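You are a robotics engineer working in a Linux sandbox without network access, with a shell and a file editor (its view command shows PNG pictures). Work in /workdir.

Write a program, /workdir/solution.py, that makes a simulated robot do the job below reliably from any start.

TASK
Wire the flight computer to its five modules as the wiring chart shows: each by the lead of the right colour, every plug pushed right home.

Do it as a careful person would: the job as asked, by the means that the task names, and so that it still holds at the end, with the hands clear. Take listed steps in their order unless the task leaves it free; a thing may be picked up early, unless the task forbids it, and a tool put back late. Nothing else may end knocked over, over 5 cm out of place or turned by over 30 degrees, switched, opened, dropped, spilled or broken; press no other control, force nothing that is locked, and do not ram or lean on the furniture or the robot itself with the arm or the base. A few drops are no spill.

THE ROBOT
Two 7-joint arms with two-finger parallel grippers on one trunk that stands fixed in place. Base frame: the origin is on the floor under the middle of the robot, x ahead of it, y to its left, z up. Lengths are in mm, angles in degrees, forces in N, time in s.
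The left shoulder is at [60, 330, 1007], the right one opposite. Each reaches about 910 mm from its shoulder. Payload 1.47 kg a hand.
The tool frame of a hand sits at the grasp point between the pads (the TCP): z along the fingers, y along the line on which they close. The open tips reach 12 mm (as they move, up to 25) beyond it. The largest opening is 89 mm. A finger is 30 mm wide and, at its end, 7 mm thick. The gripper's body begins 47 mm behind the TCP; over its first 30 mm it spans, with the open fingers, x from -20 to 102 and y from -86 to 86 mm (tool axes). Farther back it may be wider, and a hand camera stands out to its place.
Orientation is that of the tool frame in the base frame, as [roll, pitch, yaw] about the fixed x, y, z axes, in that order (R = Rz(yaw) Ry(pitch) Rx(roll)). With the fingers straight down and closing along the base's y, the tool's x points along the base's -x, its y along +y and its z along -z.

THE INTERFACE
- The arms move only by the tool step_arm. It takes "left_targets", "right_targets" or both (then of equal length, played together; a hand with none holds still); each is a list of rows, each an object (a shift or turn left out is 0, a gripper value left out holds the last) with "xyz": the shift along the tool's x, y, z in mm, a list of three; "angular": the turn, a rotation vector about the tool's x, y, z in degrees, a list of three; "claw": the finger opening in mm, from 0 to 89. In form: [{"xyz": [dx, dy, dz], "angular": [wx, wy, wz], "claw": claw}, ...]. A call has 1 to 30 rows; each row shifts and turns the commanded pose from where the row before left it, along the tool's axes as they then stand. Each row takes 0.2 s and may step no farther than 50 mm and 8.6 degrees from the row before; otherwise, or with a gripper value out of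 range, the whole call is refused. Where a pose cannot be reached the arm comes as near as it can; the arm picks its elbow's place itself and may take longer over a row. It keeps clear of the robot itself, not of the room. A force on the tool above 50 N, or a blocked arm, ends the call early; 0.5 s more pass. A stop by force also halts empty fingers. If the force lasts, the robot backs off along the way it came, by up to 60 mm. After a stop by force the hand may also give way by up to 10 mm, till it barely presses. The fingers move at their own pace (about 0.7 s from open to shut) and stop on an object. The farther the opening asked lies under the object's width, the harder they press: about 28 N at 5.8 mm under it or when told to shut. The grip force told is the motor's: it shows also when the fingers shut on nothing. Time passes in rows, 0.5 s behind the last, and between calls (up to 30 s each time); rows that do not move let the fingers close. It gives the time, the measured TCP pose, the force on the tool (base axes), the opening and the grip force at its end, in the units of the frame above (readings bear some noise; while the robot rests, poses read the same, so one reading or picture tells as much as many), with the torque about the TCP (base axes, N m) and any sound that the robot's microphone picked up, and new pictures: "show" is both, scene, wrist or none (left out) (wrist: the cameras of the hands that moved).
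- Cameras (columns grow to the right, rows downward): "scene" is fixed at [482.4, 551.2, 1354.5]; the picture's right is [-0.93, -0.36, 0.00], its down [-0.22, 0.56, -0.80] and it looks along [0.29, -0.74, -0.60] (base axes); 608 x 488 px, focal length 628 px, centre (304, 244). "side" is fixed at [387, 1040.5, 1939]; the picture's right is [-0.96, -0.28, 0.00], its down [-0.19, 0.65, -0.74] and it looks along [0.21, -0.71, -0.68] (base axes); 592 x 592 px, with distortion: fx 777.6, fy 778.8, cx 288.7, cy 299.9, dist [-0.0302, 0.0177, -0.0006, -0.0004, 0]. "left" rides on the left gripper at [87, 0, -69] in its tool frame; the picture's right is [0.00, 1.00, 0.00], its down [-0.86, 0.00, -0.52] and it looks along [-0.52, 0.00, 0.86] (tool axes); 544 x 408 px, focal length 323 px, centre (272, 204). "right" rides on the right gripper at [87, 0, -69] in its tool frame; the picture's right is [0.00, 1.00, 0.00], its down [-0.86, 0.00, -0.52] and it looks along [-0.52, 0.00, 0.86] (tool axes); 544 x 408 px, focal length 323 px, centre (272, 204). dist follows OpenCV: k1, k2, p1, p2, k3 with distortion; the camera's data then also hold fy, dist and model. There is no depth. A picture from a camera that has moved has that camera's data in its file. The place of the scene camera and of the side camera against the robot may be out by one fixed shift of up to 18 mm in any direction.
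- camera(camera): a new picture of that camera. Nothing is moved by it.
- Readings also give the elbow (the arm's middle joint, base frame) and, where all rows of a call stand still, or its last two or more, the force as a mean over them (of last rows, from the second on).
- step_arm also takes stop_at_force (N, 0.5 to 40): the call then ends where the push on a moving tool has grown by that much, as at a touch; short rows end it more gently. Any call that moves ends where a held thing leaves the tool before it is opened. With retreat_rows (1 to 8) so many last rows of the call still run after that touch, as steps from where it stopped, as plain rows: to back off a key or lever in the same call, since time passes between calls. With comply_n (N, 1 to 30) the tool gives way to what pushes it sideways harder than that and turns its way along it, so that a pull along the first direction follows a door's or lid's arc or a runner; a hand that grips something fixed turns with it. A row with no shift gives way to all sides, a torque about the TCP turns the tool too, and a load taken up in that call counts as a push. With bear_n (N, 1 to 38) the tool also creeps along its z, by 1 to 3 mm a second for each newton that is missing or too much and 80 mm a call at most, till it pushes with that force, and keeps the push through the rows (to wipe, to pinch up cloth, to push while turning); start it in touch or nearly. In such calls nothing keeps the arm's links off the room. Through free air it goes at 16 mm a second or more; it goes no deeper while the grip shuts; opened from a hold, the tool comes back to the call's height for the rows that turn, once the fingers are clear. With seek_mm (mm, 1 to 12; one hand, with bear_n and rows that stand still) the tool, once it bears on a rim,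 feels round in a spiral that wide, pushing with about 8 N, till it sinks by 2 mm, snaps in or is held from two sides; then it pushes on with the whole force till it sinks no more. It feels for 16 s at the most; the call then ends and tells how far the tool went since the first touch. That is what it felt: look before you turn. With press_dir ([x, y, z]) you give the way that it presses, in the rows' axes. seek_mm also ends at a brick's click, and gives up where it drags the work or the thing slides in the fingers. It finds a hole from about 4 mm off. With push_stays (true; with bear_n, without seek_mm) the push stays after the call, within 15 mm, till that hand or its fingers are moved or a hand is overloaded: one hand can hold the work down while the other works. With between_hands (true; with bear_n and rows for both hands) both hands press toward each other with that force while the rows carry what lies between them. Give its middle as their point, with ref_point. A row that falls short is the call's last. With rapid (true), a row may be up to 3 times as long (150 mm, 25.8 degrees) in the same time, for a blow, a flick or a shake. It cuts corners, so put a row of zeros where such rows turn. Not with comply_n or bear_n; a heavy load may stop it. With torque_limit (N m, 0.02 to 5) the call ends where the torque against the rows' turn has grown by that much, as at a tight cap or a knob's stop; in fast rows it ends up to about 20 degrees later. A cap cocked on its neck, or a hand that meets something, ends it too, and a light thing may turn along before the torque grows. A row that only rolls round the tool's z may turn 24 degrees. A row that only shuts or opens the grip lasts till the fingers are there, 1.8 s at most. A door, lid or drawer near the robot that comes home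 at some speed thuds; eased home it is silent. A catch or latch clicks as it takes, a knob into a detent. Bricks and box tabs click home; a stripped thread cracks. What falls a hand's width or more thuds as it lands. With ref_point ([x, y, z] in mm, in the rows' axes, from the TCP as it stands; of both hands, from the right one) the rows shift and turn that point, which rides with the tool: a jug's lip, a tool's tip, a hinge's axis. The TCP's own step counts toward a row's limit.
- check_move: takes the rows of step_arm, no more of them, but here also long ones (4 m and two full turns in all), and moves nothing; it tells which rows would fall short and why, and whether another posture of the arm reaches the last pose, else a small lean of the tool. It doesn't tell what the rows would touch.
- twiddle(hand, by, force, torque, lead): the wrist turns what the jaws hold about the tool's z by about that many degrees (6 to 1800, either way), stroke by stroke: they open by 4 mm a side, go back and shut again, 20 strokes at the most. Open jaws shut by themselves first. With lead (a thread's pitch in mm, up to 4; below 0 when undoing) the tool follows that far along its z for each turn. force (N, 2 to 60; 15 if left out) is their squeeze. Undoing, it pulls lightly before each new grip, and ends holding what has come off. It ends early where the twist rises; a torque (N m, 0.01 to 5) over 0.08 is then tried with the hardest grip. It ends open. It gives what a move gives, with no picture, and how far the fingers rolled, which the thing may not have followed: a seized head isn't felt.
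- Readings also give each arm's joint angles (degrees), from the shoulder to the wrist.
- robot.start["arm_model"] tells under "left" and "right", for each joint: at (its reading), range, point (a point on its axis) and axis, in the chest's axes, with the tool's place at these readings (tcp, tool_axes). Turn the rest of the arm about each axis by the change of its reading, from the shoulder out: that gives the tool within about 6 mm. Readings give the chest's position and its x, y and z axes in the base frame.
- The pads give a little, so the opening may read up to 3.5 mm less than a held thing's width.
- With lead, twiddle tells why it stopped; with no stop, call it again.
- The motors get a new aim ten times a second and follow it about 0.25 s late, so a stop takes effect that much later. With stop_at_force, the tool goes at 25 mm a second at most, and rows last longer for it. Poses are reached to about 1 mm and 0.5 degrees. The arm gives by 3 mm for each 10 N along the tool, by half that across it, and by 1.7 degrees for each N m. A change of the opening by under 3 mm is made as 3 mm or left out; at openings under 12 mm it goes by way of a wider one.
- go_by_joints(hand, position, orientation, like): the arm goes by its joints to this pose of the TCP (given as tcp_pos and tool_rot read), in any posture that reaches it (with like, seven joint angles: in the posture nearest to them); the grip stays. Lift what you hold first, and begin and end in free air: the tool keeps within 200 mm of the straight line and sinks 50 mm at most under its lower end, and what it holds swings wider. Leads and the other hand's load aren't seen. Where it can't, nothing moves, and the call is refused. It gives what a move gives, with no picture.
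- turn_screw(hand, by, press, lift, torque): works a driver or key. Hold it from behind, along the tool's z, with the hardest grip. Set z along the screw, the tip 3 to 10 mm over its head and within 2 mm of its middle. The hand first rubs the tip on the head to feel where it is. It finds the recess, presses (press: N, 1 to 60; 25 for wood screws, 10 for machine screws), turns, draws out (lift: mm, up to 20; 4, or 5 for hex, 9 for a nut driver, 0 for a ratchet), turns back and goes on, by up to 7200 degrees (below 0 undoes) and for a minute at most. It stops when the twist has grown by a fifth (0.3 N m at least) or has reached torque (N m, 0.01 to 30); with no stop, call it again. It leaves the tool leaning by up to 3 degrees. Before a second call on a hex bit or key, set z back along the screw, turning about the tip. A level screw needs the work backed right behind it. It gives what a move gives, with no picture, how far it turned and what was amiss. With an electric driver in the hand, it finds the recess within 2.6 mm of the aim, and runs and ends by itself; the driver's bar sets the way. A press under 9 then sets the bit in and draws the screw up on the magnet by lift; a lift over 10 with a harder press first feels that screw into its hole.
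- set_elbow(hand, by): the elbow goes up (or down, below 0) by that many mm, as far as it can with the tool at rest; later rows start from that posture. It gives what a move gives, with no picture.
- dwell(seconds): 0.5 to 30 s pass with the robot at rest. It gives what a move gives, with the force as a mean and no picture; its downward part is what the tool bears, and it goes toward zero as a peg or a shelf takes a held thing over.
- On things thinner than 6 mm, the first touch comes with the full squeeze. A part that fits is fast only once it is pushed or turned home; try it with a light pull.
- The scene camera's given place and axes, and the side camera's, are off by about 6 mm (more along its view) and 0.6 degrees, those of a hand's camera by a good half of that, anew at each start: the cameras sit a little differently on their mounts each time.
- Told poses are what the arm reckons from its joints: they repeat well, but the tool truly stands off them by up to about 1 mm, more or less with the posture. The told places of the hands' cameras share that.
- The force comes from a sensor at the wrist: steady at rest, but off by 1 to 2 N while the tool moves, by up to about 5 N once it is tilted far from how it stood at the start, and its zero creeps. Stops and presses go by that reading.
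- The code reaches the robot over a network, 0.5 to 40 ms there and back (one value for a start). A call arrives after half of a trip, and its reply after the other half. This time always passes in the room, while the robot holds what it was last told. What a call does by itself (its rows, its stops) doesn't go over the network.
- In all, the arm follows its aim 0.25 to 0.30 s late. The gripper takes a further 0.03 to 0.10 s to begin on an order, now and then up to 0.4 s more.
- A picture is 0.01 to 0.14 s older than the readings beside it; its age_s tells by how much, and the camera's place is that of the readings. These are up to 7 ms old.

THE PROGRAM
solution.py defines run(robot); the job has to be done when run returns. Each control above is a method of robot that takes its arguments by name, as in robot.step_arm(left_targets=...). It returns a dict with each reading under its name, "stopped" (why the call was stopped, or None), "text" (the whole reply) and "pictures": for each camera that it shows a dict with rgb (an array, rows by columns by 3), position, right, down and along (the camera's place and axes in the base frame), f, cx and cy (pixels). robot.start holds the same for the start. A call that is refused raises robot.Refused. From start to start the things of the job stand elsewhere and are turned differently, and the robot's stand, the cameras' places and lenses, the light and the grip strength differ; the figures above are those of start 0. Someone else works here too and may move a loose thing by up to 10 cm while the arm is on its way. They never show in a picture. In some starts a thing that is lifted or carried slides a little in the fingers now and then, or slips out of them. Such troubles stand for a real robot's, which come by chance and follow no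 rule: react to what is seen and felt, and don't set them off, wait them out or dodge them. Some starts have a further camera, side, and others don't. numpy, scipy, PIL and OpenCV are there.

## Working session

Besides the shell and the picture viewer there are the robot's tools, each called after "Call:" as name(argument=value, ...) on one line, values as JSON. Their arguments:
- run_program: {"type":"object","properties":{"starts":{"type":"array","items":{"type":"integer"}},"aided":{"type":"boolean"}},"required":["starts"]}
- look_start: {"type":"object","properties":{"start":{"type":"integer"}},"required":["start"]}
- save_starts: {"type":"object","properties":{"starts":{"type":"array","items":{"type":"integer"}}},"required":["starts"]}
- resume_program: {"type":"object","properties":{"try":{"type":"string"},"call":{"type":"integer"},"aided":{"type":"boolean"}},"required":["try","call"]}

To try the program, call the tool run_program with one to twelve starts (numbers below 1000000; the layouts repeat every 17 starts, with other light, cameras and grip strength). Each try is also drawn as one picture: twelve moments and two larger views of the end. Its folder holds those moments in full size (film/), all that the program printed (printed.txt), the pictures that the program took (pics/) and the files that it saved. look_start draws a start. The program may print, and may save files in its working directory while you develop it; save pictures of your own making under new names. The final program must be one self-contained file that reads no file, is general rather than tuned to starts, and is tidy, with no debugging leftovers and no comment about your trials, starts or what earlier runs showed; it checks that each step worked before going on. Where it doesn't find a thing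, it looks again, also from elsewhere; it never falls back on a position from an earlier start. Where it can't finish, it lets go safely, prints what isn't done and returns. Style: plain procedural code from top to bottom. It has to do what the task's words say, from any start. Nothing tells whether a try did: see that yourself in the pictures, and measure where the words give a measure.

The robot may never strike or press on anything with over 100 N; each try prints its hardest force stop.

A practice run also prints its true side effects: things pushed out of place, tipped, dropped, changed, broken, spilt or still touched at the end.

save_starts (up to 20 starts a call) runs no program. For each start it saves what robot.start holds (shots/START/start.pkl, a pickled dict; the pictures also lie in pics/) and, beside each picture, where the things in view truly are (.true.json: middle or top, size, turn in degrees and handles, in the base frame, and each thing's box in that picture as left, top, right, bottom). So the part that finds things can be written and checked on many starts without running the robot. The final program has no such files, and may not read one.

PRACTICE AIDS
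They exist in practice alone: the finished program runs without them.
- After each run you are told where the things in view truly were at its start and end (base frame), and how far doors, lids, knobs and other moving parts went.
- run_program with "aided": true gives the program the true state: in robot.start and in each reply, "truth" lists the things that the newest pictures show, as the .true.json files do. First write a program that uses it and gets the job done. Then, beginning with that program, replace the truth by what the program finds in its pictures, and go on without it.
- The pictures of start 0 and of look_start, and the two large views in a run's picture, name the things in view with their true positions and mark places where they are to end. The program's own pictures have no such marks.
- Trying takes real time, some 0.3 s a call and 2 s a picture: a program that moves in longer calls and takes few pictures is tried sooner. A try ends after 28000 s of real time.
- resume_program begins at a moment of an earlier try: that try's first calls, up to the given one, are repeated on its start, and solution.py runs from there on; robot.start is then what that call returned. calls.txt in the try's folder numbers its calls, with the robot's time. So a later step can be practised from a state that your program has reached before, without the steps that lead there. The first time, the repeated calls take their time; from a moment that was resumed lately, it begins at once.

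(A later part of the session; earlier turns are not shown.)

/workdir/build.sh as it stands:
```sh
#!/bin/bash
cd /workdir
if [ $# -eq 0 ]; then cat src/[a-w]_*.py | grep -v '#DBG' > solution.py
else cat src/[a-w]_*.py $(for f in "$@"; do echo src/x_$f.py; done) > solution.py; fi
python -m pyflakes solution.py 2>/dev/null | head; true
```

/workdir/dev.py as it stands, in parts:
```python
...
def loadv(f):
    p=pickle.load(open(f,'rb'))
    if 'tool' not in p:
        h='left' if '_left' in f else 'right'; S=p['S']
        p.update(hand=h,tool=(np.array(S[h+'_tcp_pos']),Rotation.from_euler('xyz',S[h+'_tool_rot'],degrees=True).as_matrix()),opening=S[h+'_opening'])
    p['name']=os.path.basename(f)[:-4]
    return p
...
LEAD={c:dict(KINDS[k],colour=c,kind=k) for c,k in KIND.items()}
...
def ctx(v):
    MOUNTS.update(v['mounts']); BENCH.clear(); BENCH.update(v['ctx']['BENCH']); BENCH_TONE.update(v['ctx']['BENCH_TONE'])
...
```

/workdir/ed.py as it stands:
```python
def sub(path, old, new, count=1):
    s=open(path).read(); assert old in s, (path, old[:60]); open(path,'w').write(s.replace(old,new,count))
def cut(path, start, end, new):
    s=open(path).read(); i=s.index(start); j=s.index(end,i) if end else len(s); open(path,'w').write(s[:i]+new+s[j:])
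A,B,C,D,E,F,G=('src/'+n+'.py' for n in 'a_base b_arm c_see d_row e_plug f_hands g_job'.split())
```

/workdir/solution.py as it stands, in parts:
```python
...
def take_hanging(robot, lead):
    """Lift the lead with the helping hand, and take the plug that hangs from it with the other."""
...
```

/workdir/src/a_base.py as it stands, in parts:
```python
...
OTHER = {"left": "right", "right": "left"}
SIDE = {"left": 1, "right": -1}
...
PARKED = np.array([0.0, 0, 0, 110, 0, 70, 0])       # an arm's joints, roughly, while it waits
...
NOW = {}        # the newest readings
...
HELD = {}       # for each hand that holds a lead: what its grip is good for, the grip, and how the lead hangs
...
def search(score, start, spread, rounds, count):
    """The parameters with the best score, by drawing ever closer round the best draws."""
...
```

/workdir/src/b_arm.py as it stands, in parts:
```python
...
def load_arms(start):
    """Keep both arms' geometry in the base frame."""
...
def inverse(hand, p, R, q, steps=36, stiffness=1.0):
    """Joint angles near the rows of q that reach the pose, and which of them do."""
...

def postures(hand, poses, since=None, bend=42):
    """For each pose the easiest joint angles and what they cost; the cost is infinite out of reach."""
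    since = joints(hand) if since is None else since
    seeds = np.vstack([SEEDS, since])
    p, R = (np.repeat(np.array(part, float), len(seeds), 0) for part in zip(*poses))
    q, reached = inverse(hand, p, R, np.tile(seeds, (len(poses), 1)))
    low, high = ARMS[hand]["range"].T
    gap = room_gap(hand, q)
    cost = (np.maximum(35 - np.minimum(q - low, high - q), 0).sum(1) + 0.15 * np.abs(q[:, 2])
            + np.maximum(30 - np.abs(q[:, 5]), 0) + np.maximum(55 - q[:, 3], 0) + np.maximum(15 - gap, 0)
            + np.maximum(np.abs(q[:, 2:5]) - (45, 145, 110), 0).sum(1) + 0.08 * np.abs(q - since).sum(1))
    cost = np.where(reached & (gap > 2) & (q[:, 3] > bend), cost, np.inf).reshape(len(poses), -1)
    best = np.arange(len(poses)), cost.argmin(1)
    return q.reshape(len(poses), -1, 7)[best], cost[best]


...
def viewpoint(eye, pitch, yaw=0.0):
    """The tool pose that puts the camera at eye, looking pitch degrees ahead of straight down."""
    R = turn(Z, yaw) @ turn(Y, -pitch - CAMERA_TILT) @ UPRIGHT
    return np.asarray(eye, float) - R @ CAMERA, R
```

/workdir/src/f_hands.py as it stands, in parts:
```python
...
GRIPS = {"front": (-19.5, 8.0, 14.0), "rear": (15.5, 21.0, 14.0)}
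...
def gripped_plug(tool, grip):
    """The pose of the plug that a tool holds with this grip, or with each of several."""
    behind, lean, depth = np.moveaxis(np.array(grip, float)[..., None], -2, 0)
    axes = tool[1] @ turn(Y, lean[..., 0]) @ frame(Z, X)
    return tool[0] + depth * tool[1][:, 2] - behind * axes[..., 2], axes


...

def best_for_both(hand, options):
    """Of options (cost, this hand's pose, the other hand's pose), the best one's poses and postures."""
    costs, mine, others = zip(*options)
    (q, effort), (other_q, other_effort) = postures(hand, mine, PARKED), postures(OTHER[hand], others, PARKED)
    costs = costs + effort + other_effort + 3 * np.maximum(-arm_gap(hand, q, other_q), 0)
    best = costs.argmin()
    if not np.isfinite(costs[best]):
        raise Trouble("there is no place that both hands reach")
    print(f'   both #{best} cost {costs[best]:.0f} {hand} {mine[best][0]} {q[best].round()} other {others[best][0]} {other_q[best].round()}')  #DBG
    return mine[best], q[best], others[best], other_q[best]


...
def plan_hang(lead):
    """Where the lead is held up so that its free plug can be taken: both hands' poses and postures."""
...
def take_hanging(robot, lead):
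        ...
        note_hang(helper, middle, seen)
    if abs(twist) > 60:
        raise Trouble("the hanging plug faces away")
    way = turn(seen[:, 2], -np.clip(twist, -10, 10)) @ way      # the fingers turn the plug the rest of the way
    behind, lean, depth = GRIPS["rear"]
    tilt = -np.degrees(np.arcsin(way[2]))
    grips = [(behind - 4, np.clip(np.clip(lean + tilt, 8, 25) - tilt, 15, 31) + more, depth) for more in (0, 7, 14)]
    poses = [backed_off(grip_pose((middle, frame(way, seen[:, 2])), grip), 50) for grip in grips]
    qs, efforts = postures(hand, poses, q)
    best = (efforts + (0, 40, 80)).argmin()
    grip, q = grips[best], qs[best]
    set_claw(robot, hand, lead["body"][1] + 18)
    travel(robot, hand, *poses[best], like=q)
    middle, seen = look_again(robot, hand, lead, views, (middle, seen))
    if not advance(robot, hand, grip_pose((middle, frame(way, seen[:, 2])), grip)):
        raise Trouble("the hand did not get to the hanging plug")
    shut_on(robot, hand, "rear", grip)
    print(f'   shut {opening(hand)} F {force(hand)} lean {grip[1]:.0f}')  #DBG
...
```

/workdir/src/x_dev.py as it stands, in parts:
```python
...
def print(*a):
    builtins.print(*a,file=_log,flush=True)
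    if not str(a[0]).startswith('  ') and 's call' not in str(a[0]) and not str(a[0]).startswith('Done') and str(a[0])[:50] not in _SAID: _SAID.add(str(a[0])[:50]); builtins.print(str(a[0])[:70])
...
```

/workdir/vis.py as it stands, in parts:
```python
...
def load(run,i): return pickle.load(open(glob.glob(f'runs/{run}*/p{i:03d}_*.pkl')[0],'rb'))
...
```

```bash
cd /workdir; ls runs/049_start2023 runs/049_start2023/film; ls runs/049_start2023/pics | sed -n 55,80p; cat src/x_dev.py; cat pv.py; sed -n 185,275p src/f_hands.py
```

```text
runs/049_start2023:
calls.txt
film
film.png
log.txt
p000_left.pkl
p001_right.pkl
p002_left.pkl
p003_left.pkl
p004_left.pkl
p005_left.pkl
p006_right.pkl
p007_right.pkl
p008_right.pkl
p009_right.pkl
p010_right.pkl
p011_left.pkl
p012_right.pkl
p013_left.pkl
p014_left.pkl
p015_left.pkl
p016_left.pkl
p017_right.pkl
p018_right.pkl
p019_right.pkl
p020_right.pkl
p021_right.pkl
p022_right.pkl
p023_right.pkl
p024_right.pkl
p025_right.pkl
p026_right.pkl
p027_right.pkl
p028_right.pkl
p029_right.pkl
p030_right.pkl
p031_right.pkl
p032_right.pkl
p033_right.pkl
p034_right.pkl
p035_right.pkl
p036_right.pkl
p037_right.pkl
p038_right.pkl
p039_right.pkl
p040_left.pkl
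p041_right.pkl
p042_left.pkl
p043_left.pkl
p044_left.pkl
p045_left.pkl
p046_right.pkl
p047_left.pkl
p048_left.pkl
p049_left.pkl
p050_left.pkl
p051_right.pkl
p052_right.pkl
p053_right.pkl
p054_right.pkl
p055_right.pkl
p056_right.pkl
p057_right.pkl
p058_right.pkl
p059_right.pkl
p060_right.pkl
p061_right.pkl
p062_right.pkl
p063_right.pkl
p064_right.pkl
p065_right.pkl
p066_right.pkl
p067_right.pkl
p068_left.pkl
p069_left.pkl
p070_left.pkl
p071_right.pkl
p072_right.pkl
p073_right.pkl
p074_right.pkl
p075_right.pkl
p076_left.pkl
p077_left.pkl
p078_left.pkl
p079_left.pkl
p080_left.pkl
p081_left.pkl
p082_left.pkl
p083_left.pkl
p084_left.pkl
p085_left.pkl
p086_left.pkl
p087_right.pkl
p088_right.pkl
p089_right.pkl
p090_left.pkl
p091_left.pkl
p092_left.pkl
p093_left.pkl
p094_left.pkl
p095_right.pkl
p096_right.pkl
p097_left.pkl
p098_right.pkl
p099_right.pkl
p100_right.pkl
p101_left.pkl
p102_left.pkl
p103_right.pkl
p104_right.pkl
p105_right.pkl
p106_right.pkl
p107_right.pkl
p108_right.pkl
p109_right.pkl
p110_right.pkl
p111_right.pkl
p112_right.pkl
p113_right.pkl
p114_right.pkl
p115_left.pkl
p116_left.pkl
p117_left.pkl
p118_right.pkl
p119_right.pkl
p120_right.pkl
p121_right.pkl
p122_right.pkl
p123_left.pkl
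p124_left.pkl
p125_left.pkl
p126_left.pkl
p127_left.pkl
p128_left.pkl
p129_left.pkl
p130_left.pkl
p131_left.pkl
p132_left.pkl
p133_left.pkl
p134_left.pkl
p135_left.pkl
p136_right.pkl
pics
printed.txt
solution.py

runs/049_start2023/film:
00_0s.png
01_47s.png
02_94s.png
03_152s.png
04_225s.png
05_347s.png
06_513s.png
07_599s.png
08_678s.png
09_800s.png
10_930s.png
11_1010s.png
135_right.json
135_right.png
149_right.json
149_right.png
153_right.json
153_right.png
156_right.json
156_right.png
159_right.json
159_right.png
164_right.json
164_right.png
168_right.json
168_right.png
174_right.json
174_right.png
181_right.json
181_right.png
187_right.json
187_right.png
192_right.json
192_right.png
194_right.json
194_right.png
199_scene.json
199_scene.png


import pickle, builtins
_N=[0]; _snapshot=snapshot; CALLS=[0]; _call=call; TRUTH=[]
def call(robot,control,**a):
    if NOW['time']>CAP[0]: raise Cap()
    r=_call(robot,control,**a); CALLS[0]+=1
    heard=[l for l in r['text'].split('\n') if l.startswith('heard')]
    if heard and 'snap' not in heard[0]: print('   !!',CALLS[0],heard)
    if r['stopped'] and 'it sank' not in r['stopped']: print('   !! stopped',CALLS[0],control,r['stopped'][:110])
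    return r
def snapshot(robot,hand):
    v=_snapshot(robot,hand); d=dict(v); d['S']={k:w for k,w in NOW.items() if k not in('text','arm_model')}; d['mounts']=dict(MOUNTS)
    d['ctx']=dict(BENCH={k:(list(w) if k=='boxes' else w) for k,w in BENCH.items() if k!='empty'},BENCH_TONE=dict(BENCH_TONE),HELD=dict(HELD)); d['call']=CALLS[0]
    pickle.dump(d,open(f'p{_N[0]:03d}_{hand}.pkl','wb')); _N[0]+=1
    TRUTH[:]=NOW.get('truth',[])
    return v
def truth_error(lead,m,A):
    T=[t for t in TRUTH if t['name']==lead['colour']+' plug']
    if not T: return ''
    t=min(T,key=lambda t:np.linalg.norm(t['centre']-m)); tip={'red':10}.get(lead['colour'],lead['tip'])
    e=m-t['centre']-A[:,2]*(tip+13.5-(tip+38)/2)
    return f"err {e} tilt {t.get('tilt')} yaw {t.get('yaw')} z {t.get('foot_top_z')}"
_SAID=set(); _log=open('log.txt','w')
def print(*a):
    builtins.print(*a,file=_log,flush=True)
    if not str(a[0]).startswith('  ') and 's call' not in str(a[0]) and not str(a[0]).startswith('Done') and str(a[0])[:50] not in _SAID: _SAID.add(str(a[0])[:50]); builtins.print(str(a[0])[:70])
np.set_printoptions(precision=1,suppress=True,linewidth=200)

def report(robot):
    call(robot,'camera',camera='scene')
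    print('  END',[(t['name'][0],t['centre'],t.get('tilt')) for t in NOW.get('truth',[]) if 'plug' in t['name']])

def in_hand(robot,hand,lead,eye=None):
    snapshot(robot,eye or hand)
    m,A=gripped_plug(pose(hand),HELD[hand]['grip'])
    T=[t for t in TRUTH if t['name']==lead['colour']+' plug']
    if not T: return
    t=min(T,key=lambda t:np.linalg.norm(t['centre']-m)); tip={'red':10}.get(lead['colour'],lead['tip'])
    e=t['centre']+A[:,2]*(tip+13.5-(tip+38)/2)-m
    print(f"   in {hand} pic {_N[0]-1} off(way,side,tail) {A.T@e} tilt {t.get('tilt')} wanted {np.degrees(np.arccos(min(abs(A[2,2]),1))):.0f}")

class Cap(Exception): pass
CAP=[1500]; _run=run
def run(robot):
    try: _run(robot)
    except Cap: CAP[0]=1e9; print('CAP'); report(robot)
import sys
exec(open('/workdir/dev.py').read())
# pv.py run start i j k ... [ / run start ...]
ims=[]
for part in ' '.join(sys.argv[1:]).split('/'):
    run,s,*idx=part.split()
    for i in idx:
        v=loadv(glob.glob(f'runs/{run}_start{s}/p{int(i):03d}_*.pkl')[0]); im=v['rgb'].copy()
        cv2.putText(im,f"s{s} {i} {v['hand'][0]} c{v.get('call')}",(3,14),0,.5,(255,255,0),1,cv2.LINE_AA); ims.append(im)
save(ims,3 if len(ims)!=4 else 2)
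    hover, R = backed_off(tool, 22)
    # Coming in from behind pushes aside the leads that are plugged in and arch over the bench.
    beyond = hover + bool(BENCH["spans"]) * np.interp(hover[0] - BENCH["row_x"], (25, 30, 90, 160), (0, 70, 70, 0)) * X
    travel(robot, hand, *leaning(hand, beyond + 130 * Z, R, q))
    slide(robot, hand, *leaning(hand, beyond, R, q)[:2])
    slide(robot, hand, hover, R, pace=12)
    tool = grip_pose(plug if width == CORD else look_again(robot, hand, lead, views, plug), grip)
    short = next(d for d in np.arange(-1.5, 200, 0.25) if headroom(backed_off(tool, d), opening(hand)) > 1.2)
    tool = backed_off(tool, short)
    if short > 4 or not (advance(robot, hand, tool) or is_at(hand, tool, 3.5, 3)):
        print(f'   short {short} off {pose(hand)[0] - tool[0]} F {force(hand)}')  #DBG
        raise Trouble("there is no room for the fingers")
    if width == CORD:
        step(robot, hand, [{"xyz": [0, 0, 0.8]}] * 4, stop_at_force=3)
    shut_on(robot, hand, use, (*grip[:2], grip[2] + short))
    print(f'   shut {opening(hand)} F {force(hand)}')  #DBG
    slide(robot, hand, *leaning(hand, pose(hand)[0] + 130 * Z, tool[1], q)[:2])
    in_hand(robot, hand, lead)  #DBG
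    lead["tried"].clear()
    if use == "front" and opening(hand) > 7 and abs(opening(hand) - lead["body"][1]) > 1.2:
        lead["on_edge"] += 1
        if lead["on_edge"] > 1:     # the cord keeps turning it back, so laying it down once more would not help
            HELD[hand].update(use="edge", hangs=(HANG, turn(Z, 90)))


def lift_lead(robot, hand, tool, q):
    """Draw the lead up off the bench, and take the hand to a pose high above it without setting it swinging."""
    for share in (0.8, 0.6, 0.4, 0.2, 0):
        above = tool[0] + share * np.minimum(pose(hand)[0] - tool[0], (50, np.inf, 0)) * (1, 1, 0.1)
        posture, reached = inverse(hand, above, tool[1], q, 20)
        if reached[0] and posture[0, 3] > 45:
            break
    travel(robot, hand, above, tool[1], like=posture[0])
    slide(robot, hand, *tool, pace=10)


def free_places(hand, lead):
    """Where this hand may put its end of the lead down so that the cord trails behind it: cost, place and axes."""
    (middle, held), (right_end, left_end) = gripped_plug(pose(hand), HELD[hand]["grip"]), BENCH["row_y"]
    heading = frame(held[:, 2], Z)[:, 0]
    patch = np.concatenate([plan_grid(np.arange(-50, 31, 3), np.arange(-42, 43, 3), z) for z in (3, 10, 30, 55, 80)])
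    weights = np.exp(-((patch[..., 0] + 12) / 35) ** 2 - (patch[..., 1] / 28) ** 2 - patch[..., 2] / 70)
    for x, y, yaw in itertools.product((90, 115, 140, 165), range(-400, 300, 20), range(-90, 91, 30)):
        if right_end < y < left_end - 20 and min(SIDE[hand] * y, SIDE[lead["helper"]] * y) > -110:
            place, axes = held_out(hand, (BENCH["row_x"] + x, y, BENCH["table"]), yaw, 0)
            crowd = np.average(clutter(lead["overview"], place + patch @ frame(axes[:, 2], Z).T), weights=weights)
            arches = sum(np.exp(-((y - np.mean(ys)) / 90) ** 2 - (x / 150) ** 4) for ys in BENCH["spans"])
            _, aside, drawn = (middle + 120 * heading - place) @ axes
            trailing = abs(aside) / 3 + abs(drawn - 170) / 5 - 60 * heading @ axes[:, 2]
            yield 1000 * crowd + 40 * arches + trailing, place, axes


def plan_laying(hand, lead):
    """The pose and the posture in which to let the lead go, and the place where its end comes to lie."""
    helper, options = lead["helper"], []
    on_edge = opening(hand) > 7 and abs(opening(hand) - lead["body"][1]) > 1.2      # then it is rolled over
    grip = (60, *HELD[hand]["grip"][1:]) if opening(hand) < 7 else HELD[hand]["grip"]
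    for (cost, place, axes), swing in itertools.product(free_places(hand, lead), (55, -55) if on_edge else (0,)):
        low = outwards(hand, grip_pose((place + (24 + 5 * on_edge) * Z, axes @ turn(Z, swing)), grip), 8)
        pick = outwards(helper, grip_pose((place + (20, -20 * SIDE[helper], 6), axes), (-19.5, 0, 20)), 8)
        options.append((cost, low, pick, place))
    costs, lows, picks, places = zip(*options)
    qs, efforts = postures(hand, lows, PARKED)
    costs = costs + 0.3 * (efforts + postures(helper, picks, PARKED)[1])
    best = costs.argmin()
    print(f'   lay {hand} from {pose(hand)[0]} {pose(hand)[1][:, 0]} to {lows[best][0]} {lows[best][1][:, 0]} cost {costs[best]:.0f} finite {np.isfinite(costs).sum()} q {qs[best].round()}')  #DBG
    if not np.isfinite(costs[best]):
        HELD[hand]["use"] = "lost"
        raise Trouble("there is no place to lay the lead down")
    return lows[best], qs[best], places[best]


def lay_down(robot, hand, lead):
    """Put the held end of the lead on a free place of the bench where the helping hand can pick it up well."""
    low, q, place = plan_laying(hand, lead)
    park(robot, OTHER[hand])
    if pose(hand)[0][2] > BENCH["top"] + 300:       # the end that hangs is to land behind the sockets
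        slide(robot, hand, pose(hand)[0] + (70, 0, -130), pace=12)
    travel(robot, hand, *leaning(hand, low[0] + 90 * Z, low[1], q), stray=30)
    advance(robot, hand, low)
    if holds(hand) == "failed":       # the other end may serve better
        lead["tried"].append(place)
    let_go(robot, hand)
    rise(robot, hand)


# ---------------------------------------------------------------- from hand to hand

def ways_in(lead, axes):
    """The directions from which a plug that is turned like these axes can be given the rear grip."""
    return [axes @ turn(Z, angle) @ Y for angle in range(0, 360, 90 if lead["kind"] == "round" else 180)]
```

```bash
cd /workdir; grep -h "both #" runs/04[0-9]_*/log.txt runs/03[0-9]_*/log.txt 2>/dev/null | grep -E "other \[[^]]* 9[34][0-9]\.[0-9]\]" | awk '{print}' | sed -E 's/.*(left|right) \[[^]]*\] \[[^]]*\] other (\[[^]]*\]) (\[[^]]*\])/\1 \2 \3/' | python -c "
import sys,re,collections
n=collections.Counter()
for l in sys.stdin:
    h=l.split()[0]; q=[float(x) for x in re.findall(r'-?\d+\.?\d*',l.split('] [')[1])]
    k=(h,'flip' if abs(q[4])>75 else 'plain', q[5]>0); n[k]+=1
print(n)
"; grep -l "passed its limit" runs/*/printed.txt | tail -20
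```

```text
Counter({('left', 'plain', False): 198, ('right', 'plain', False): 89, ('left', 'flip', True): 30, ('right', 'flip', True): 19})
```

```bash
cd /workdir; cat > t70.py <<'E'
import sys,glob,pickle,numpy as np
np.set_printoptions(precision=0,suppress=True,linewidth=200)
for i in range(int(sys.argv[2]),int(sys.argv[3])+1):
    d=pickle.load(open(glob.glob(f'runs/{sys.argv[1]}/p{i:03d}_*.pkl')[0],'rb')); S=d['S']
    print(i,d['call'],*[f"{h[0]} {np.array(S[h+'_tcp_pos'])} q {np.array(S[h+'_joint angles'])} elb {np.array(S[h+'_elbow'])}" for h in ('left','right')])
E
python t70.py 049_start2023 50 64; sed -n 275,310p src/f_hands.py; tail -30 runs/049_start2023/printed.txt | cut -c1-300; python - <<'E'
import pickle,glob
d=pickle.load(open('/workdir/shots/0/start.pkl','rb'))
print(d['arm_model']['right']['range'],d['arm_model']['left']['range'])
E
```

```text
50 263 l [684. -37. 897.] q [ 29.  50.   3.  57.  -3.  63. 100.] elb [ 285.  203. 1155.] r [ 420. -380. 1050.] q [ -3. -23.  -4. 126.  -2.  77.  -7.] elb [  -5. -331. 1298.]
51 273 l [ 635.   19. 1230.] q [ 10.  14.   6.  76.  49.  65. -71.] elb [ 181.  303. 1278.] r [ 552. -169.  996.] q [ 19.  -0. -12. 154. -29. -42.  14.] elb [ 111. -325. 1300.]
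52 276 l [ 635.   19. 1230.] q [ 10.  14.   6.  76.  49.  65. -71.] elb [ 181.  303. 1278.] r [ 552. -169.  996.] q [ 19.  -0. -12. 154. -29. -42.  14.] elb [ 111. -325. 1300.]
53 280 l [ 635.   19. 1230.] q [ 10.  14.   6.  76.  49.  65. -71.] elb [ 181.  303. 1278.] r [517. -35. 996.] q [ 51.  15.   7. 130.  75. -52. -38.] elb [ 134. -227. 1276.]
54 284 l [ 635.   19. 1230.] q [ 10.  14.   6.  76.  49.  65. -71.] elb [ 181.  303. 1278.] r [619. -79. 956.] q [ 25.  21.   6. 136.  16. -47.  -5.] elb [ 199. -260. 1261.]
55 288 l [ 635.   19. 1230.] q [ 10.  14.   6.  76.  49.  65. -71.] elb [ 181.  303. 1278.] r [664. -64. 938.] q [ 26.  30.   3. 125.  15. -44.  -4.] elb [ 230. -244. 1236.]
56 299 l [ 617.   10. 1227.] q [ 16.  11.   1.  82.  51.  63. -72.] elb [ 161.  300. 1285.] r [ 658. -214.  997.] q [  -2.   21.   -7.  103.   76.   72. -120.] elb [ 214. -343. 1261.]
57 302 l [ 617.   10. 1227.] q [ 16.  11.   1.  82.  51.  63. -72.] elb [ 161.  300. 1285.] r [ 658. -214.  997.] q [  -2.   21.   -7.  103.   76.   72. -120.] elb [ 214. -343. 1261.]
58 305 l [ 617.   10. 1227.] q [ 16.  11.   1.  82.  51.  63. -72.] elb [ 161.  300. 1285.] r [ 536. -148.  996.] q [   9.  -11.    3.  142.  106.   36. -127.] elb [  53. -328. 1305.]
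59 309 l [ 617.   10. 1227.] q [ 16.  11.   1.  82.  51.  63. -72.] elb [ 161.  300. 1285.] r [ 629. -117.  951.] q [   6.   16.    1.  120.  100.   53. -130.] elb [ 190. -317. 1274.]
60 315 l [ 617.   10. 1227.] q [ 16.  11.   1.  82.  51.  63. -72.] elb [ 161.  300. 1285.] r [651. -74. 935.] q [   9.   22.    3.  114.  104.   49. -130.] elb [ 217. -303. 1258.]
61 322 l [647.   4. 965.] q [ 29.  33.  -5.  75.  16.  63. -56.] elb [ 241.  234. 1223.] r [ 570. -239.  823.] q [107.  91. -71. 141. 176.  35. -80.] elb [ 20. -36. 986.]
62 327 l [647.   4. 965.] q [ 29.  33.  -5.  75.  16.  63. -56.] elb [ 241.  234. 1223.] r [ 528. -241.  813.] q [126. 110. -61. 147. 175.  33. -53.] elb [-57. -87. 882.]
63 346 l [646.   4. 965.] q [ 29.  33.  -5.  75.  16.  63. -56.] elb [ 241.  234. 1223.] r [ 515.  -60. 1013.] q [ 24.  -0.  26. 141.  64. -35. -40.] elb [  92. -290. 1300.]
64 348 l [646.   4. 965.] q [ 29.  33.  -5.  75.  16.  63. -56.] elb [ 241.  234. 1223.] r [ 515.  -60. 1013.] q [ 24.  -0.  26. 141.  64. -35. -40.] elb [  92. -290. 1300.]
    return [axes @ turn(Z, angle) @ Y for angle in range(0, 360, 90 if lead["kind"] == "round" else 180)]


def awkwardness(way):
    """How much too steep or too flat a hand must stand to come in this way; the camera would push the cord aside."""
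    return max(-way[2] - 0.12, way[2] - 0.3, 0)


def plan_hang(lead):
    """Where the lead is held up so that its free plug can be taken: both hands' poses and postures."""
    hand, options = lead["helper"], []
    wish, (offset, axes) = lead["sockets"][0]["at"][1] + SIDE[hand] * 170, HELD[hand]["hangs"]
    for y, yaw, height in itertools.product(wish + np.arange(-40, 81, 40), range(-25, 96, 20), (150, 180)):
        hanging, heading = np.array([BENCH["row_x"] + 75, y, BENCH["top"] + height]), turn(Z, -SIDE[hand] * yaw)
        tool = grip_pose(held_out(hand, hanging - heading @ offset, yaw, 55), HELD[hand]["grip"])
        for way in ways_in(lead, heading @ axes):
            if way[0] > 0.4 and SIDE[hand] * way[1] > -0.2:
                cost = (abs(y - wish) / 8 + abs(yaw - 75) / 3 + height / 6 + 30 * (1 - way[0])
                        + 40 * max(way @ heading[:, 0], 0) + 1000 * awkwardness(way))
                options.append((cost, tool, grip_pose((hanging, frame(way, Z)), GRIPS["rear"])))
    return best_for_both(hand, options)


def still_picture(robot, hand, lead):
    """A picture taken once the hanging plug has stopped swinging."""
    view = snapshot(robot, hand)
    for _ in range(25):
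        call(robot, "dwell", seconds=1.0)
        before, view = view, snapshot(robot, hand)
        moved = np.abs(colour_score(view, lead["colour"]) - colour_score(before, lead["colour"])) > 1.3
        print(f'   moved {moved.sum()}')  #DBG
        if moved.sum() < 40:
            break
    return view


Trouble: the plug did not snap in
Trouble: the hanging plug was not taken across its thin side
Trouble: a move was stopped: stopped (right hand): the force on the to
[[-175.0, 175.0], [-116.0, 118.0], [-175.0, 175.0], [-3.0, 181.0], [-175.0, 175.0], [-95.0, 178.0], [-175.0, 175.0]] [[-175.0, 175.0], [-116.0, 118.0], [-175.0, 175.0], [-3.0, 181.0], [-175.0, 175.0], [-95.0, 178.0], [-175.0, 175.0]]
```

```bash
cd /workdir; cat > t71.py <<'E'
import sys,glob,pickle,re,numpy as np
np.set_printoptions(precision=0,suppress=True,linewidth=200)
n=0;bad=0
for log in sorted(glob.glob('runs/0[34]*/log.txt')):
    d0=log[:-8]; L=open(log).read().split('\n')
    for i,l in enumerate(L):
        m=re.match(r'   in (\w+) pic (\d+)',l)
        if m and i+1<len(L) and L[i+1].startswith('   seek'):
            f=glob.glob(f'{d0}/p{int(m[2]):03d}_*.pkl')
            if not f: continue
            S=pickle.load(open(f[0],'rb'))['S']; q=np.array(S[m[1]+'_joint angles']); n+=1
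            if q[5]>0 or abs(q[2])>50 or abs(q[4])>110:
                bad+=1; print(d0[5:],m[1],m[2],np.array(S[m[1]+'_tcp_pos']),q,np.array(S[m[1]+'_elbow']))
print(n,bad)
E
python t71.py; grep -h "both #" runs/04[0-9]_*/log.txt runs/03[0-9]_*/log.txt | grep -E " 1[12][0-9][0-9]\.[0-9]\] \[.*other" | python -c "
import sys,re,collections
n=collections.Counter()
for l in sys.stdin:
    q=[float(x) for x in re.findall(r'-?\d+\.?\d*',l.split('[')[-1])]
    n[q[5]>0]+=1
    if q[5]>0: print(l.split()[4],q)
print(n)
" | sort | uniq -c | sort -rn | head -30
```

```text
033_start108 right 136 [ 570. -168.  821.] [ 97.  89. -73. 147.  -5. -50.  95.] [ 73. -33. 995.]
033_start108 right 154 [570. -45. 826.] [109.  91. -81. 134. -27. -29. 118.] [ 14. -36. 993.]
033_start116 left 62 [572.  20. 824.] [  49.   26.  -11.  121. -116.   34.  148.] [ 183.  205. 1247.]
033_start116 right 116 [570. -95. 827.] [105.  86. -74. 141.  -8. -36.  97.] [  32.  -34. 1013.]
033_start120 left 113 [570.  15. 826.] [110.  87. -79. 130. -25. -23. 114.] [  10.   37. 1013.]
033_start123 right 56 [ 570. -166.  823.] [ 97.  89. -72. 147.  -4. -50.  94.] [ 72. -33. 997.]
033_start123 right 63 [ 570. -167.  820.] [ 98.  89. -72. 147.  -4. -49.  94.] [ 70. -33. 997.]
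033_start123 right 89 [570. -44. 826.] [108.  82. -72. 136.  -4. -26.  91.] [  19.  -36. 1034.]
033_start126 left 47 [572.  20. 825.] [ 99.  66. -62. 104. 163.  -5. -89.] [  61.   48. 1103.]
033_start126 right 110 [570. -94. 826.] [105.  86. -74. 141.  -7. -36.  96.] [  33.  -34. 1015.]
033_start128 right 69 [570. -44. 826.] [108.  82. -72. 136.  -2. -26.  89.] [  19.  -36. 1034.]
033_start131 right 65 [571. -92. 826.] [105.  86. -74. 141.  -8. -36.  97.] [  33.  -34. 1014.]
033_start131 left 122 [572.  95. 820.] [102.  81. -64. 140.  15. -36.  75.] [  44.   34. 1031.]
033_start135 right 110 [570. -94. 826.] [105.  86. -74. 141.  -8. -36.  96.] [  32.  -34. 1014.]
041_start1016 right 69 [571. -44. 827.] [107.  81. -71. 136.  -1. -27.  89.] [  22.  -36. 1036.]
041_start1033 left 149 [571.  70. 824.] [  34.   22.    0.  128. -128.   39.  153.] [ 191.  241. 1259.]
041_start1034 left 56 [570.  20. 823.] [  41.   28.    1.  124. -126.   50.  156.] [ 197.  209. 1242.]
042_start1019 left 71 [572.  96. 822.] [  28.   22.    7.  133. -137.   51.  160.] [ 199.  251. 1258.]
046_start1046 right 105 [ 570. -390.  821.] [  -4.   15.   -6.  146.  168.   52. -174.] [ 186. -344. 1276.]
046_start1051 right 103 [ 572. -441.  822.] [ -17.   16.   -1.  144.  158.   49. -172.] [ 184. -369. 1275.]
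046_start1051 left 162 [572.  21. 823.] [  74.   33.  -38.  119. -117.   25.  159.] [ 143.  153. 1231.]
046_start1051 left 180 [572.  21. 824.] [  40.   26.   -2.  121. -118.   37.  146.] [ 193.  219. 1249.]
049_start2023 right 61 [ 570. -239.  823.] [107.  91. -71. 141. 176.  35. -80.] [ 20. -36. 986.]
354 23
      4 right [59.0, 48.0, -10.0, 74.0, -76.0, 54.0, 114.0]
      4 right [58.0, 47.0, -10.0, 74.0, -77.0, 54.0, 114.0]
      3 right [57.0, 46.0, -8.0, 77.0, -81.0, 51.0, 115.0]
      3 left [-17.0, 20.0, 4.0, 115.0, 86.0, 62.0, -131.0]
      1 right [55.0, 44.0, -7.0, 79.0, -84.0, 49.0, 116.0]
      1 right [49.0, 41.0, 0.0, 84.0, -94.0, 46.0, 119.0]
      1 right [49.0, 40.0, -2.0, 85.0, -95.0, 43.0, 120.0]
      1 right [48.0, 41.0, 1.0, 84.0, -95.0, 46.0, 119.0]
      1 right [46.0, 39.0, 1.0, 87.0, -100.0, 40.0, 121.0]
      1 right [43.0, 38.0, 3.0, 89.0, -105.0, 38.0, 123.0]
      1 right [42.0, 34.0, 4.0, 95.0, -103.0, 44.0, 125.0]
      1 right [42.0, 31.0, 4.0, 96.0, -95.0, 49.0, 120.0]
      1 right [38.0, 33.0, 7.0, 97.0, -108.0, 41.0, 126.0]
      1 left [10.0, 21.0, 2.0, 114.0, 103.0, 47.0, -132.0]
      1 left [-2.0, 19.0, -6.0, 117.0, 92.0, 61.0, -132.0]
      1 Counter({False: 216, True: 25})
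```

```bash
cd /workdir; cat > t72.py <<'E'
import glob,re,collections
n=collections.Counter(); ex=collections.defaultdict(list)
for log in sorted(glob.glob('runs/0[34]*/log.txt')):
    st=None
    for l in open(log):
        m=re.match(r'(\d+)s call (\d+) pic (\d+) (\w+) done (\d) L (\w+) R (\w+)',l)
        if m: st=m
        m=re.match(r'   both #\d+ cost \d+ (\w+) \[(.*?)\] \[(.*?)\] other \[(.*?)\] \[(.*?)\]',l)
        if m:
            p,q,p2,q2=([float(x) for x in m[i].split()] for i in (2,3,4,5))
            use=st[6] if m[1]=='left' else st[7]
            k=('hang' if p[2]>1080 else 'pass',use,st[5],'giver q6>0' if q[5]>0 else 'giver q6<0','taker q6>0' if q2[5]>0 else 'taker q6<0')
            n[k]+=1; ex[k].append((m[1],q[4:],q2[4:]))
for k in sorted(n): print(k,n[k],ex[k][-2:])
E
python t72.py; cat dev.py | head -40
```

```text
('hang', 'failed', '0', 'giver q6>0', 'taker q6>0') 1 [('left', [59.0, 39.0, -71.0], [86.0, 62.0, -131.0])]
('hang', 'front', '0', 'giver q6<0', 'taker q6>0') 4 [('right', [-103.0, -37.0, 87.0], [-76.0, 54.0, 114.0]), ('right', [-103.0, -37.0, 87.0], [-76.0, 54.0, 114.0])]
('hang', 'front', '0', 'giver q6>0', 'taker q6<0') 237 [('left', [48.0, 61.0, -67.0], [11.0, -49.0, -6.0]), ('right', [53.0, 71.0, -77.0], [34.0, -43.0, -14.0])]
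('hang', 'front', '0', 'giver q6>0', 'taker q6>0') 21 [('right', [57.0, 57.0, -83.0], [-95.0, 46.0, 119.0]), ('left', [51.0, 63.0, -72.0], [103.0, 47.0, -132.0])]
('pass', 'carry', '1', 'giver q6<0', 'taker q6>0') 19 [('left', [28.0, -74.0, 69.0], [6.0, 65.0, -63.0]), ('left', [28.0, -74.0, 69.0], [6.0, 65.0, -63.0])]
('pass', 'carry', '1', 'giver q6>0', 'taker q6<0') 2 [('left', [2.0, 68.0, -42.0], [-15.0, -93.0, 73.0]), ('left', [2.0, 67.0, -42.0], [-13.0, -93.0, 71.0])]
('pass', 'carry', '1', 'giver q6>0', 'taker q6>0') 3 [('left', [6.0, 72.0, -20.0], [114.0, 69.0, -74.0]), ('left', [6.0, 72.0, -20.0], [114.0, 69.0, -74.0])]
('pass', 'front', '0', 'giver q6>0', 'taker q6<0') 123 [('left', [10.0, 65.0, -49.0], [-27.0, -71.0, 76.0]), ('right', [13.0, 61.0, -60.0], [-8.0, -68.0, 78.0])]
('pass', 'front', '0', 'giver q6>0', 'taker q6>0') 67 [('left', [9.0, 60.0, -25.0], [116.0, 65.0, -72.0]), ('left', [14.0, 44.0, -25.0], [107.0, 71.0, -69.0])]
('pass', 'front', '1', 'giver q6>0', 'taker q6<0') 282 [('right', [13.0, 61.0, -60.0], [-8.0, -68.0, 78.0]), ('right', [16.0, 54.0, -69.0], [27.0, -81.0, 71.0])]
('pass', 'front', '1', 'giver q6>0', 'taker q6>0') 65 [('left', [9.0, 60.0, -25.0], [116.0, 65.0, -72.0]), ('left', [14.0, 44.0, -25.0], [107.0, 71.0, -69.0])]
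('pass', 'rear', '0', 'giver q6<0', 'taker q6>0') 17 [('left', [5.0, -55.0, 76.0], [7.0, 72.0, -64.0]), ('left', [8.0, -54.0, 75.0], [7.0, 71.0, -66.0])]
import pickle,glob,time,json,os,sys
for _f in sorted(glob.glob('/workdir/src/[a-w]_*.py')): exec(compile(open(_f).read(),_f,'exec'))
np.set_printoptions(precision=1,suppress=True,linewidth=200)
def loadv(f):
    p=pickle.load(open(f,'rb'))
    if 'tool' not in p:
        h='left' if '_left' in f else 'right'; S=p['S']
        p.update(hand=h,tool=(np.array(S[h+'_tcp_pos']),Rotation.from_euler('xyz',S[h+'_tool_rot'],degrees=True).as_matrix()),opening=S[h+'_opening'])
    p['name']=os.path.basename(f)[:-4]
    return p
def survey(s,run='013'):
    V=[loadv(f) for f in sorted(glob.glob(f'runs/{run}_start{s}/p[0-9]*.pkl'))]
    for h in HANDS: calibrate([v for v in V if v['hand']==h][:4])
    return V
def tag(V,t): return [v for v in V if v['name'].endswith(t)]
def save(ims,cols=1,name='a'):
    ims=[np.asarray(i) for i in ims]; ims=[np.dstack([i]*3) if i.ndim==2 else i for i in ims]
    H=max(i.shape[0] for i in ims);W=max(i.shape[1] for i in ims)
    ims=[np.pad(np.clip(i,0,255).astype(np.uint8),((0,H-i.shape[0]),(0,W-i.shape[1]),(0,0))) for i in ims]
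    while len(ims)%cols: ims.append(ims[0]*0)
    cv2.imwrite(f'v/{name}.png',np.vstack([np.hstack(ims[i:i+cols]) for i in range(0,len(ims),cols)])[:,:,::-1])
ST=[1,5,14,19,24,29,30,33]

def bench(V):
    BENCH_TONE.clear()
    for v in tag(V,'row'): learn_bench_tone(v)
    K=measure_sockets(rough_sockets(tag(V,'row')),tag(V,'row'),tag(V,'sock')); comp,mods=sort_sockets(K); note_bench(comp,mods); return comp,mods
KIND=dict(white='flat',green='square',red='round',blue='round',yellow='round')
def drawbox(v,c,A,kind,s=5,half=32,img=None):
    w=project(v,c); M=np.array([[s,0,-s*(w.real-half)],[0,s,-s*(w.imag-half)]])
    im=cv2.warpAffine(v['rgb'] if img is None else img,M,(2*half*s,2*half*s),flags=cv2.INTER_CUBIC)
    C=(project(v,np.vstack([box_corners(c,KINDS[kind]['body'],A),c+13*A[:,2],c+28*A[:,2]]))-w+half*(1+1j))*s
    for i,j in [(i,j) for i in range(8) for j in range(i) if bin(i^j).count('1')==1]+[(8,9)]:
        cv2.line(im,(int(C[i].real),int(C[i].imag)),(int(C[j].real),int(C[j].imag)),(255,0,255),1,cv2.LINE_AA)
    return im
LEAD={c:dict(KINDS[k],colour=c,kind=k) for c,k in KIND.items()}
def runv(run):
    d=glob.glob(f'runs/{run}*')[0] if not run.startswith('runs') else run
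    return [loadv(f) for f in sorted(glob.glob(d+'/p[0-9]*.pkl'))]
def ctx(v):
```

```bash
cd /workdir; cp -r src old/v13_src; python - <<'E'
from ed import *
sub(B,'''def postures(hand, poses, since=None, bend=42):
    """For each pose the easiest joint angles and what they cost; the cost is infinite out of reach."""
''','''def postures(hand, poses, since=None, bend=42, to_plug=False):
    """For each pose the easiest joint angles and what they cost; the cost is infinite out of reach.

    An arm that is to go on to a socket needs its wrist bent backwards, or it twists itself up on the way.
    """
''')
sub(B,'''+ 0.08 * np.abs(q - since).sum(1))
''','''+ 0.08 * np.abs(q - since).sum(1)
            + 80 * to_plug * (q[:, 5] > 0))
''')
sub(F,'def best_for_both(hand, options):','def best_for_both(hand, options, to_plug=False):')
sub(F,'''    (q, effort), (other_q, other_effort) = postures(hand, mine, PARKED), postures(OTHER[hand], others, PARKED)
''','''    q, effort = postures(hand, mine, PARKED)
    other_q, other_effort = postures(OTHER[hand], others, PARKED, to_plug=to_plug)
''')
sub(F,'''GRIPS["rear"])))
    return best_for_both(hand, options)''','''GRIPS["rear"])))
    return best_for_both(hand, options, to_plug=True)''')
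sub(F,'qs, efforts = postures(hand, poses, q)\n','qs, efforts = postures(hand, poses, q, to_plug=True)\n')
E
sed -n 40,60p dev.py
cat > t73.py <<'E'
exec(open('dev.py').read())
import re
load_arms(pickle.load(open('shots/0/start.pkl','rb')))
for log in sorted(glob.glob('runs/04[1-9]*/log.txt')):
    st=None
    for l in open(log):
        m=re.match(r'(\d+)s call (\d+) pic (\d+) (\w+) done (\d) L (\w+) R (\w+)',l)
        if m: st=m; first=True
        m=re.match(r'   both #\d+ cost \d+ (\w+) \[(.*?)\] \[(.*?)\] other \[(.*?)\] \[(.*?)\]',l)
        if m and first:
            first=False
            p,q,p2,q2=([float(x) for x in m[i].split()] for i in (2,3,4,5))
            if p[2]>1080 and q2[5]>0:
                v=loadv(glob.glob(f'{log[:-8]}/p{int(st[3]):03d}_*.pkl')[0]); ctx(v); NOW.update(v['S']); HELD.update(v['ctx']['HELD'])
                txt=open(log).read()
                y0={'white':0}.get(st[4])
                lead=dict(LEAD[st[4]],helper=m[1])
                best=None
                print(log[5:-8],st[4],l.strip())
                # the module's y is taken from the plug-in that follows
                k=re.search(r'in \w+ pic (\d+)[^\n]*\n   seek',txt[txt.index(st[0]):])
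                S=loadv(glob.glob(f'{log[:-8]}/p{int(k[1]):03d}_*.pkl')[0])['S']
                lead['sockets']=[{'at':np.array(S[OTHER[m[1]]+'_tcp_pos'])}]
                try:
                    hold,hq,take,tq=plan_hang(lead)
                    near,axes=gripped_plug(take,GRIPS['rear']); hand=OTHER[m[1]]; yaw=np.degrees(np.arctan2(axes[1,0],axes[0,0]))
                    for side in (SIDE[hand],-SIDE[hand]):
                        qq,ok=inverse(hand,*viewpoint(near+axes@(-155,side*75,185),35,yaw-side*12),tq,14); print('      view',qq[0].round(),ok)
                except Trouble as t: print(t)
E
timeout 200 python t73.py 2>&1 | cut -c1-200
```

```text
def ctx(v):
    MOUNTS.update(v['mounts']); BENCH.clear(); BENCH.update(v['ctx']['BENCH']); BENCH_TONE.update(v['ctx']['BENCH_TONE'])
def truth_error(*a): return ''
041_start1034 blue both #23 cost 284 right [ 569.4 -169.3 1167.9] [  -2.   -7.   -3.  116. -103.  -37.   87.] other [ 646.  -153.   939.6] [ 59.  48. -10.  74. -76.  54. 114.]
   both #18 cost 288 right [ 578.  -107.5 1167.9] [ 23. -14.   6. 123. -76.  31.  90.] other [ 647.2 -144.3  939.6] [ 48.  44.   0.  97.  35. -34. -23.]
      view [ 19.  16.  13. 132. -11. -34.   2.] [ True]
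      view [ 64.  34.   4.  96.  84. -47. -57.] [ True]
041_start1034 blue both #23 cost 284 right [ 569.4 -169.3 1167.9] [  -2.   -7.   -3.  116. -103.  -37.   87.] other [ 646.  -153.   939.6] [ 59.  48. -10.  74. -76.  54. 114.]
   both #18 cost 288 right [ 578.  -107.5 1167.9] [ 23. -14.   6. 123. -76.  31.  90.] other [ 647.2 -144.3  939.6] [ 48.  44.   0.  97.  35. -34. -23.]
      view [ 19.  16.  13. 132. -11. -34.   2.] [ True]
      view [ 64.  34.   4.  96.  84. -47. -57.] [ True]
041_start1034 blue both #23 cost 284 right [ 569.4 -169.3 1167.9] [  -2.   -7.   -3.  116. -103.  -37.   87.] other [ 646.  -153.   939.6] [ 59.  48. -10.  74. -76.  54. 114.]
   both #18 cost 288 right [ 578.  -107.5 1167.9] [ 23. -14.   6. 123. -76.  31.  90.] other [ 647.2 -144.3  939.6] [ 48.  44.   0.  97.  35. -34. -23.]
      view [ 19.  16.  13. 132. -11. -34.   2.] [ True]
      view [ 64.  34.   4.  96.  84. -47. -57.] [ True]
046_start1046 green both #4 cost 82 left [ 613.4 -137.7 1228.9] [ 32.  19.   0.  77.  63.  45. -75.] other [ 652.1 -231.6  939.2] [  -2.   19.   -6.  117.   92.   61. -132.]
   both #14 cost 94 left [ 644.4  -46.7 1228.9] [ 15.  35.   0.  51.  66.  82. -83.] other [ 648.6 -148.2  939.2] [ -4.  30.   4. 125. -51. -50.  20.]
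      view [-17.  27.  -6. 109. -94. -64.  48.] [ True]
      view [ -1.  -6.   7. 160. -31. -43.  15.] [ True]
046_start1051 green both #4 cost 83 left [ 620.6 -207.1 1246.2] [ 37.  32.  -1.  58.  55.  44. -63.] other [ 652.2 -282.   939.3] [ -17.   20.    4.  115.   86.   62. -131.]
   both #4 cost 96 left [ 620.6 -207.  1246.2] [ 37.  32.  -1.  58.  55.  44. -63.] other [ 652.2 -282.   939.3] [ -32.   49.   17.   87. -109.  -60.   52.]
      view [ -30.   66.    1.   38. -117.  -91.   73.] [False]
      view [ -47.   19.   15.  124. -101.  -62.   42.] [ True]
046_start1051 green both #4 cost 84 left [ 620.6 -207.1 1201.2] [ 35.  30.   4.  67.  59.  39. -71.] other [ 652.2 -282.   939.3] [ -17.   20.    4.  115.   86.   62. -131.]
   both #4 cost 97 left [ 620.6 -207.  1201.2] [ 35.  30.   4.  67.  59.  39. -71.] other [ 652.2 -282.   939.3] [ -32.   49.   17.   87. -109.  -60.   52.]
      view [ -30.   66.    1.   38. -117.  -91.   73.] [False]
      view [ -47.   19.   15.  124. -101.  -62.   42.] [ True]
046_start1051 green both #4 cost 84 left [ 620.6 -207.1 1201.2] [ 35.  30.   4.  67.  59.  39. -71.] other [ 652.2 -282.   939.3] [ -17.   20.    4.  115.   86.   62. -131.]
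   both #4 cost 97 left [ 620.6 -206.4 1201.2] [ 35.  30.   4.  67.  59.  39. -71.] other [ 652.2 -281.4  939.3] [ -32.   49.   17.   87. -109.  -60.   51.]
      view [ -30.   65.    1.   39. -117.  -91.   73.] [False]
      view [ -47.   19.   15.  124. -101.  -62.   42.] [ True]
046_start1051 blue both #16 cost 155 right [ 664.5 -236.4 1162.8] [ -6.  17.  -5.  80.  57.  82. -93.] other [ 646.1 -151.6  939.3] [ 57.  46.  -8.  77. -81.  51. 115.]
   both #12 cost 159 right [ 607.3 -219.5 1162.8] [  3. -14.   3. 121.  51.  31. -63.] other [ 647.7 -142.7  939.3] [ 44.  43.   2. 100.  27. -34. -18.]
      view [ 13.  17.  15. 131. -22. -34.   8.] [ True]
      view [ 64.  31.   2. 102.  79. -44. -52.] [ True]
046_start1051 blue both #16 cost 155 right [ 664.5 -236.4 1162.8] [ -6.  17.  -5.  80.  57.  82. -93.] other [ 646.1 -151.6  939.3] [ 57.  46.  -8.  77. -81.  51. 115.]
   both #12 cost 159 right [ 607.3 -219.5 1162.8] [  3. -14.   3. 121.  51.  31. -63.] other [ 647.7 -142.7  939.3] [ 44.  43.   2. 100.  27. -34. -18.]
      view [ 13.  17.  15. 131. -22. -34.   8.] [ True]
      view [ 64.  31.   2. 102.  79. -44. -52.] [ True]
049_start2023 yellow both #20 cost 80 left [ 616.9   10.2 1227.7] [ 17.  11.  -0.  82.  51.  63. -72.] other [651.6 -80.4 939.7] [  10.   21.    2.  114.  103.   47. -132.]
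   both #20 cost 81 left [ 616.9   10.3 1227.7] [ 17.  11.  -0.  81.  51.  63. -72.] other [651.6 -80.3 939.7] [  3.  43.  -3.  97. -81. -57.  44.]
      view [ -11.   54.   -2.   59. -109.  -78.   70.] [ True]
      view [  1.  10.  -7. 138. -74. -53.  35.] [ True]
```

```bash
cd /workdir; ./build.sh; awk 'length>120' solution.py | wc -l; grep -c DBG solution.py; wc -l solution.py; python -m pyflakes solution.py 2>&1 | head; python -c "import ast;ast.parse(open('solution.py').read())"; cp solution.py old/final_050.py; cp -r src old/v14_src
```

```text
0
0
1559 solution.py
python3.13: No module named pyflakes
```

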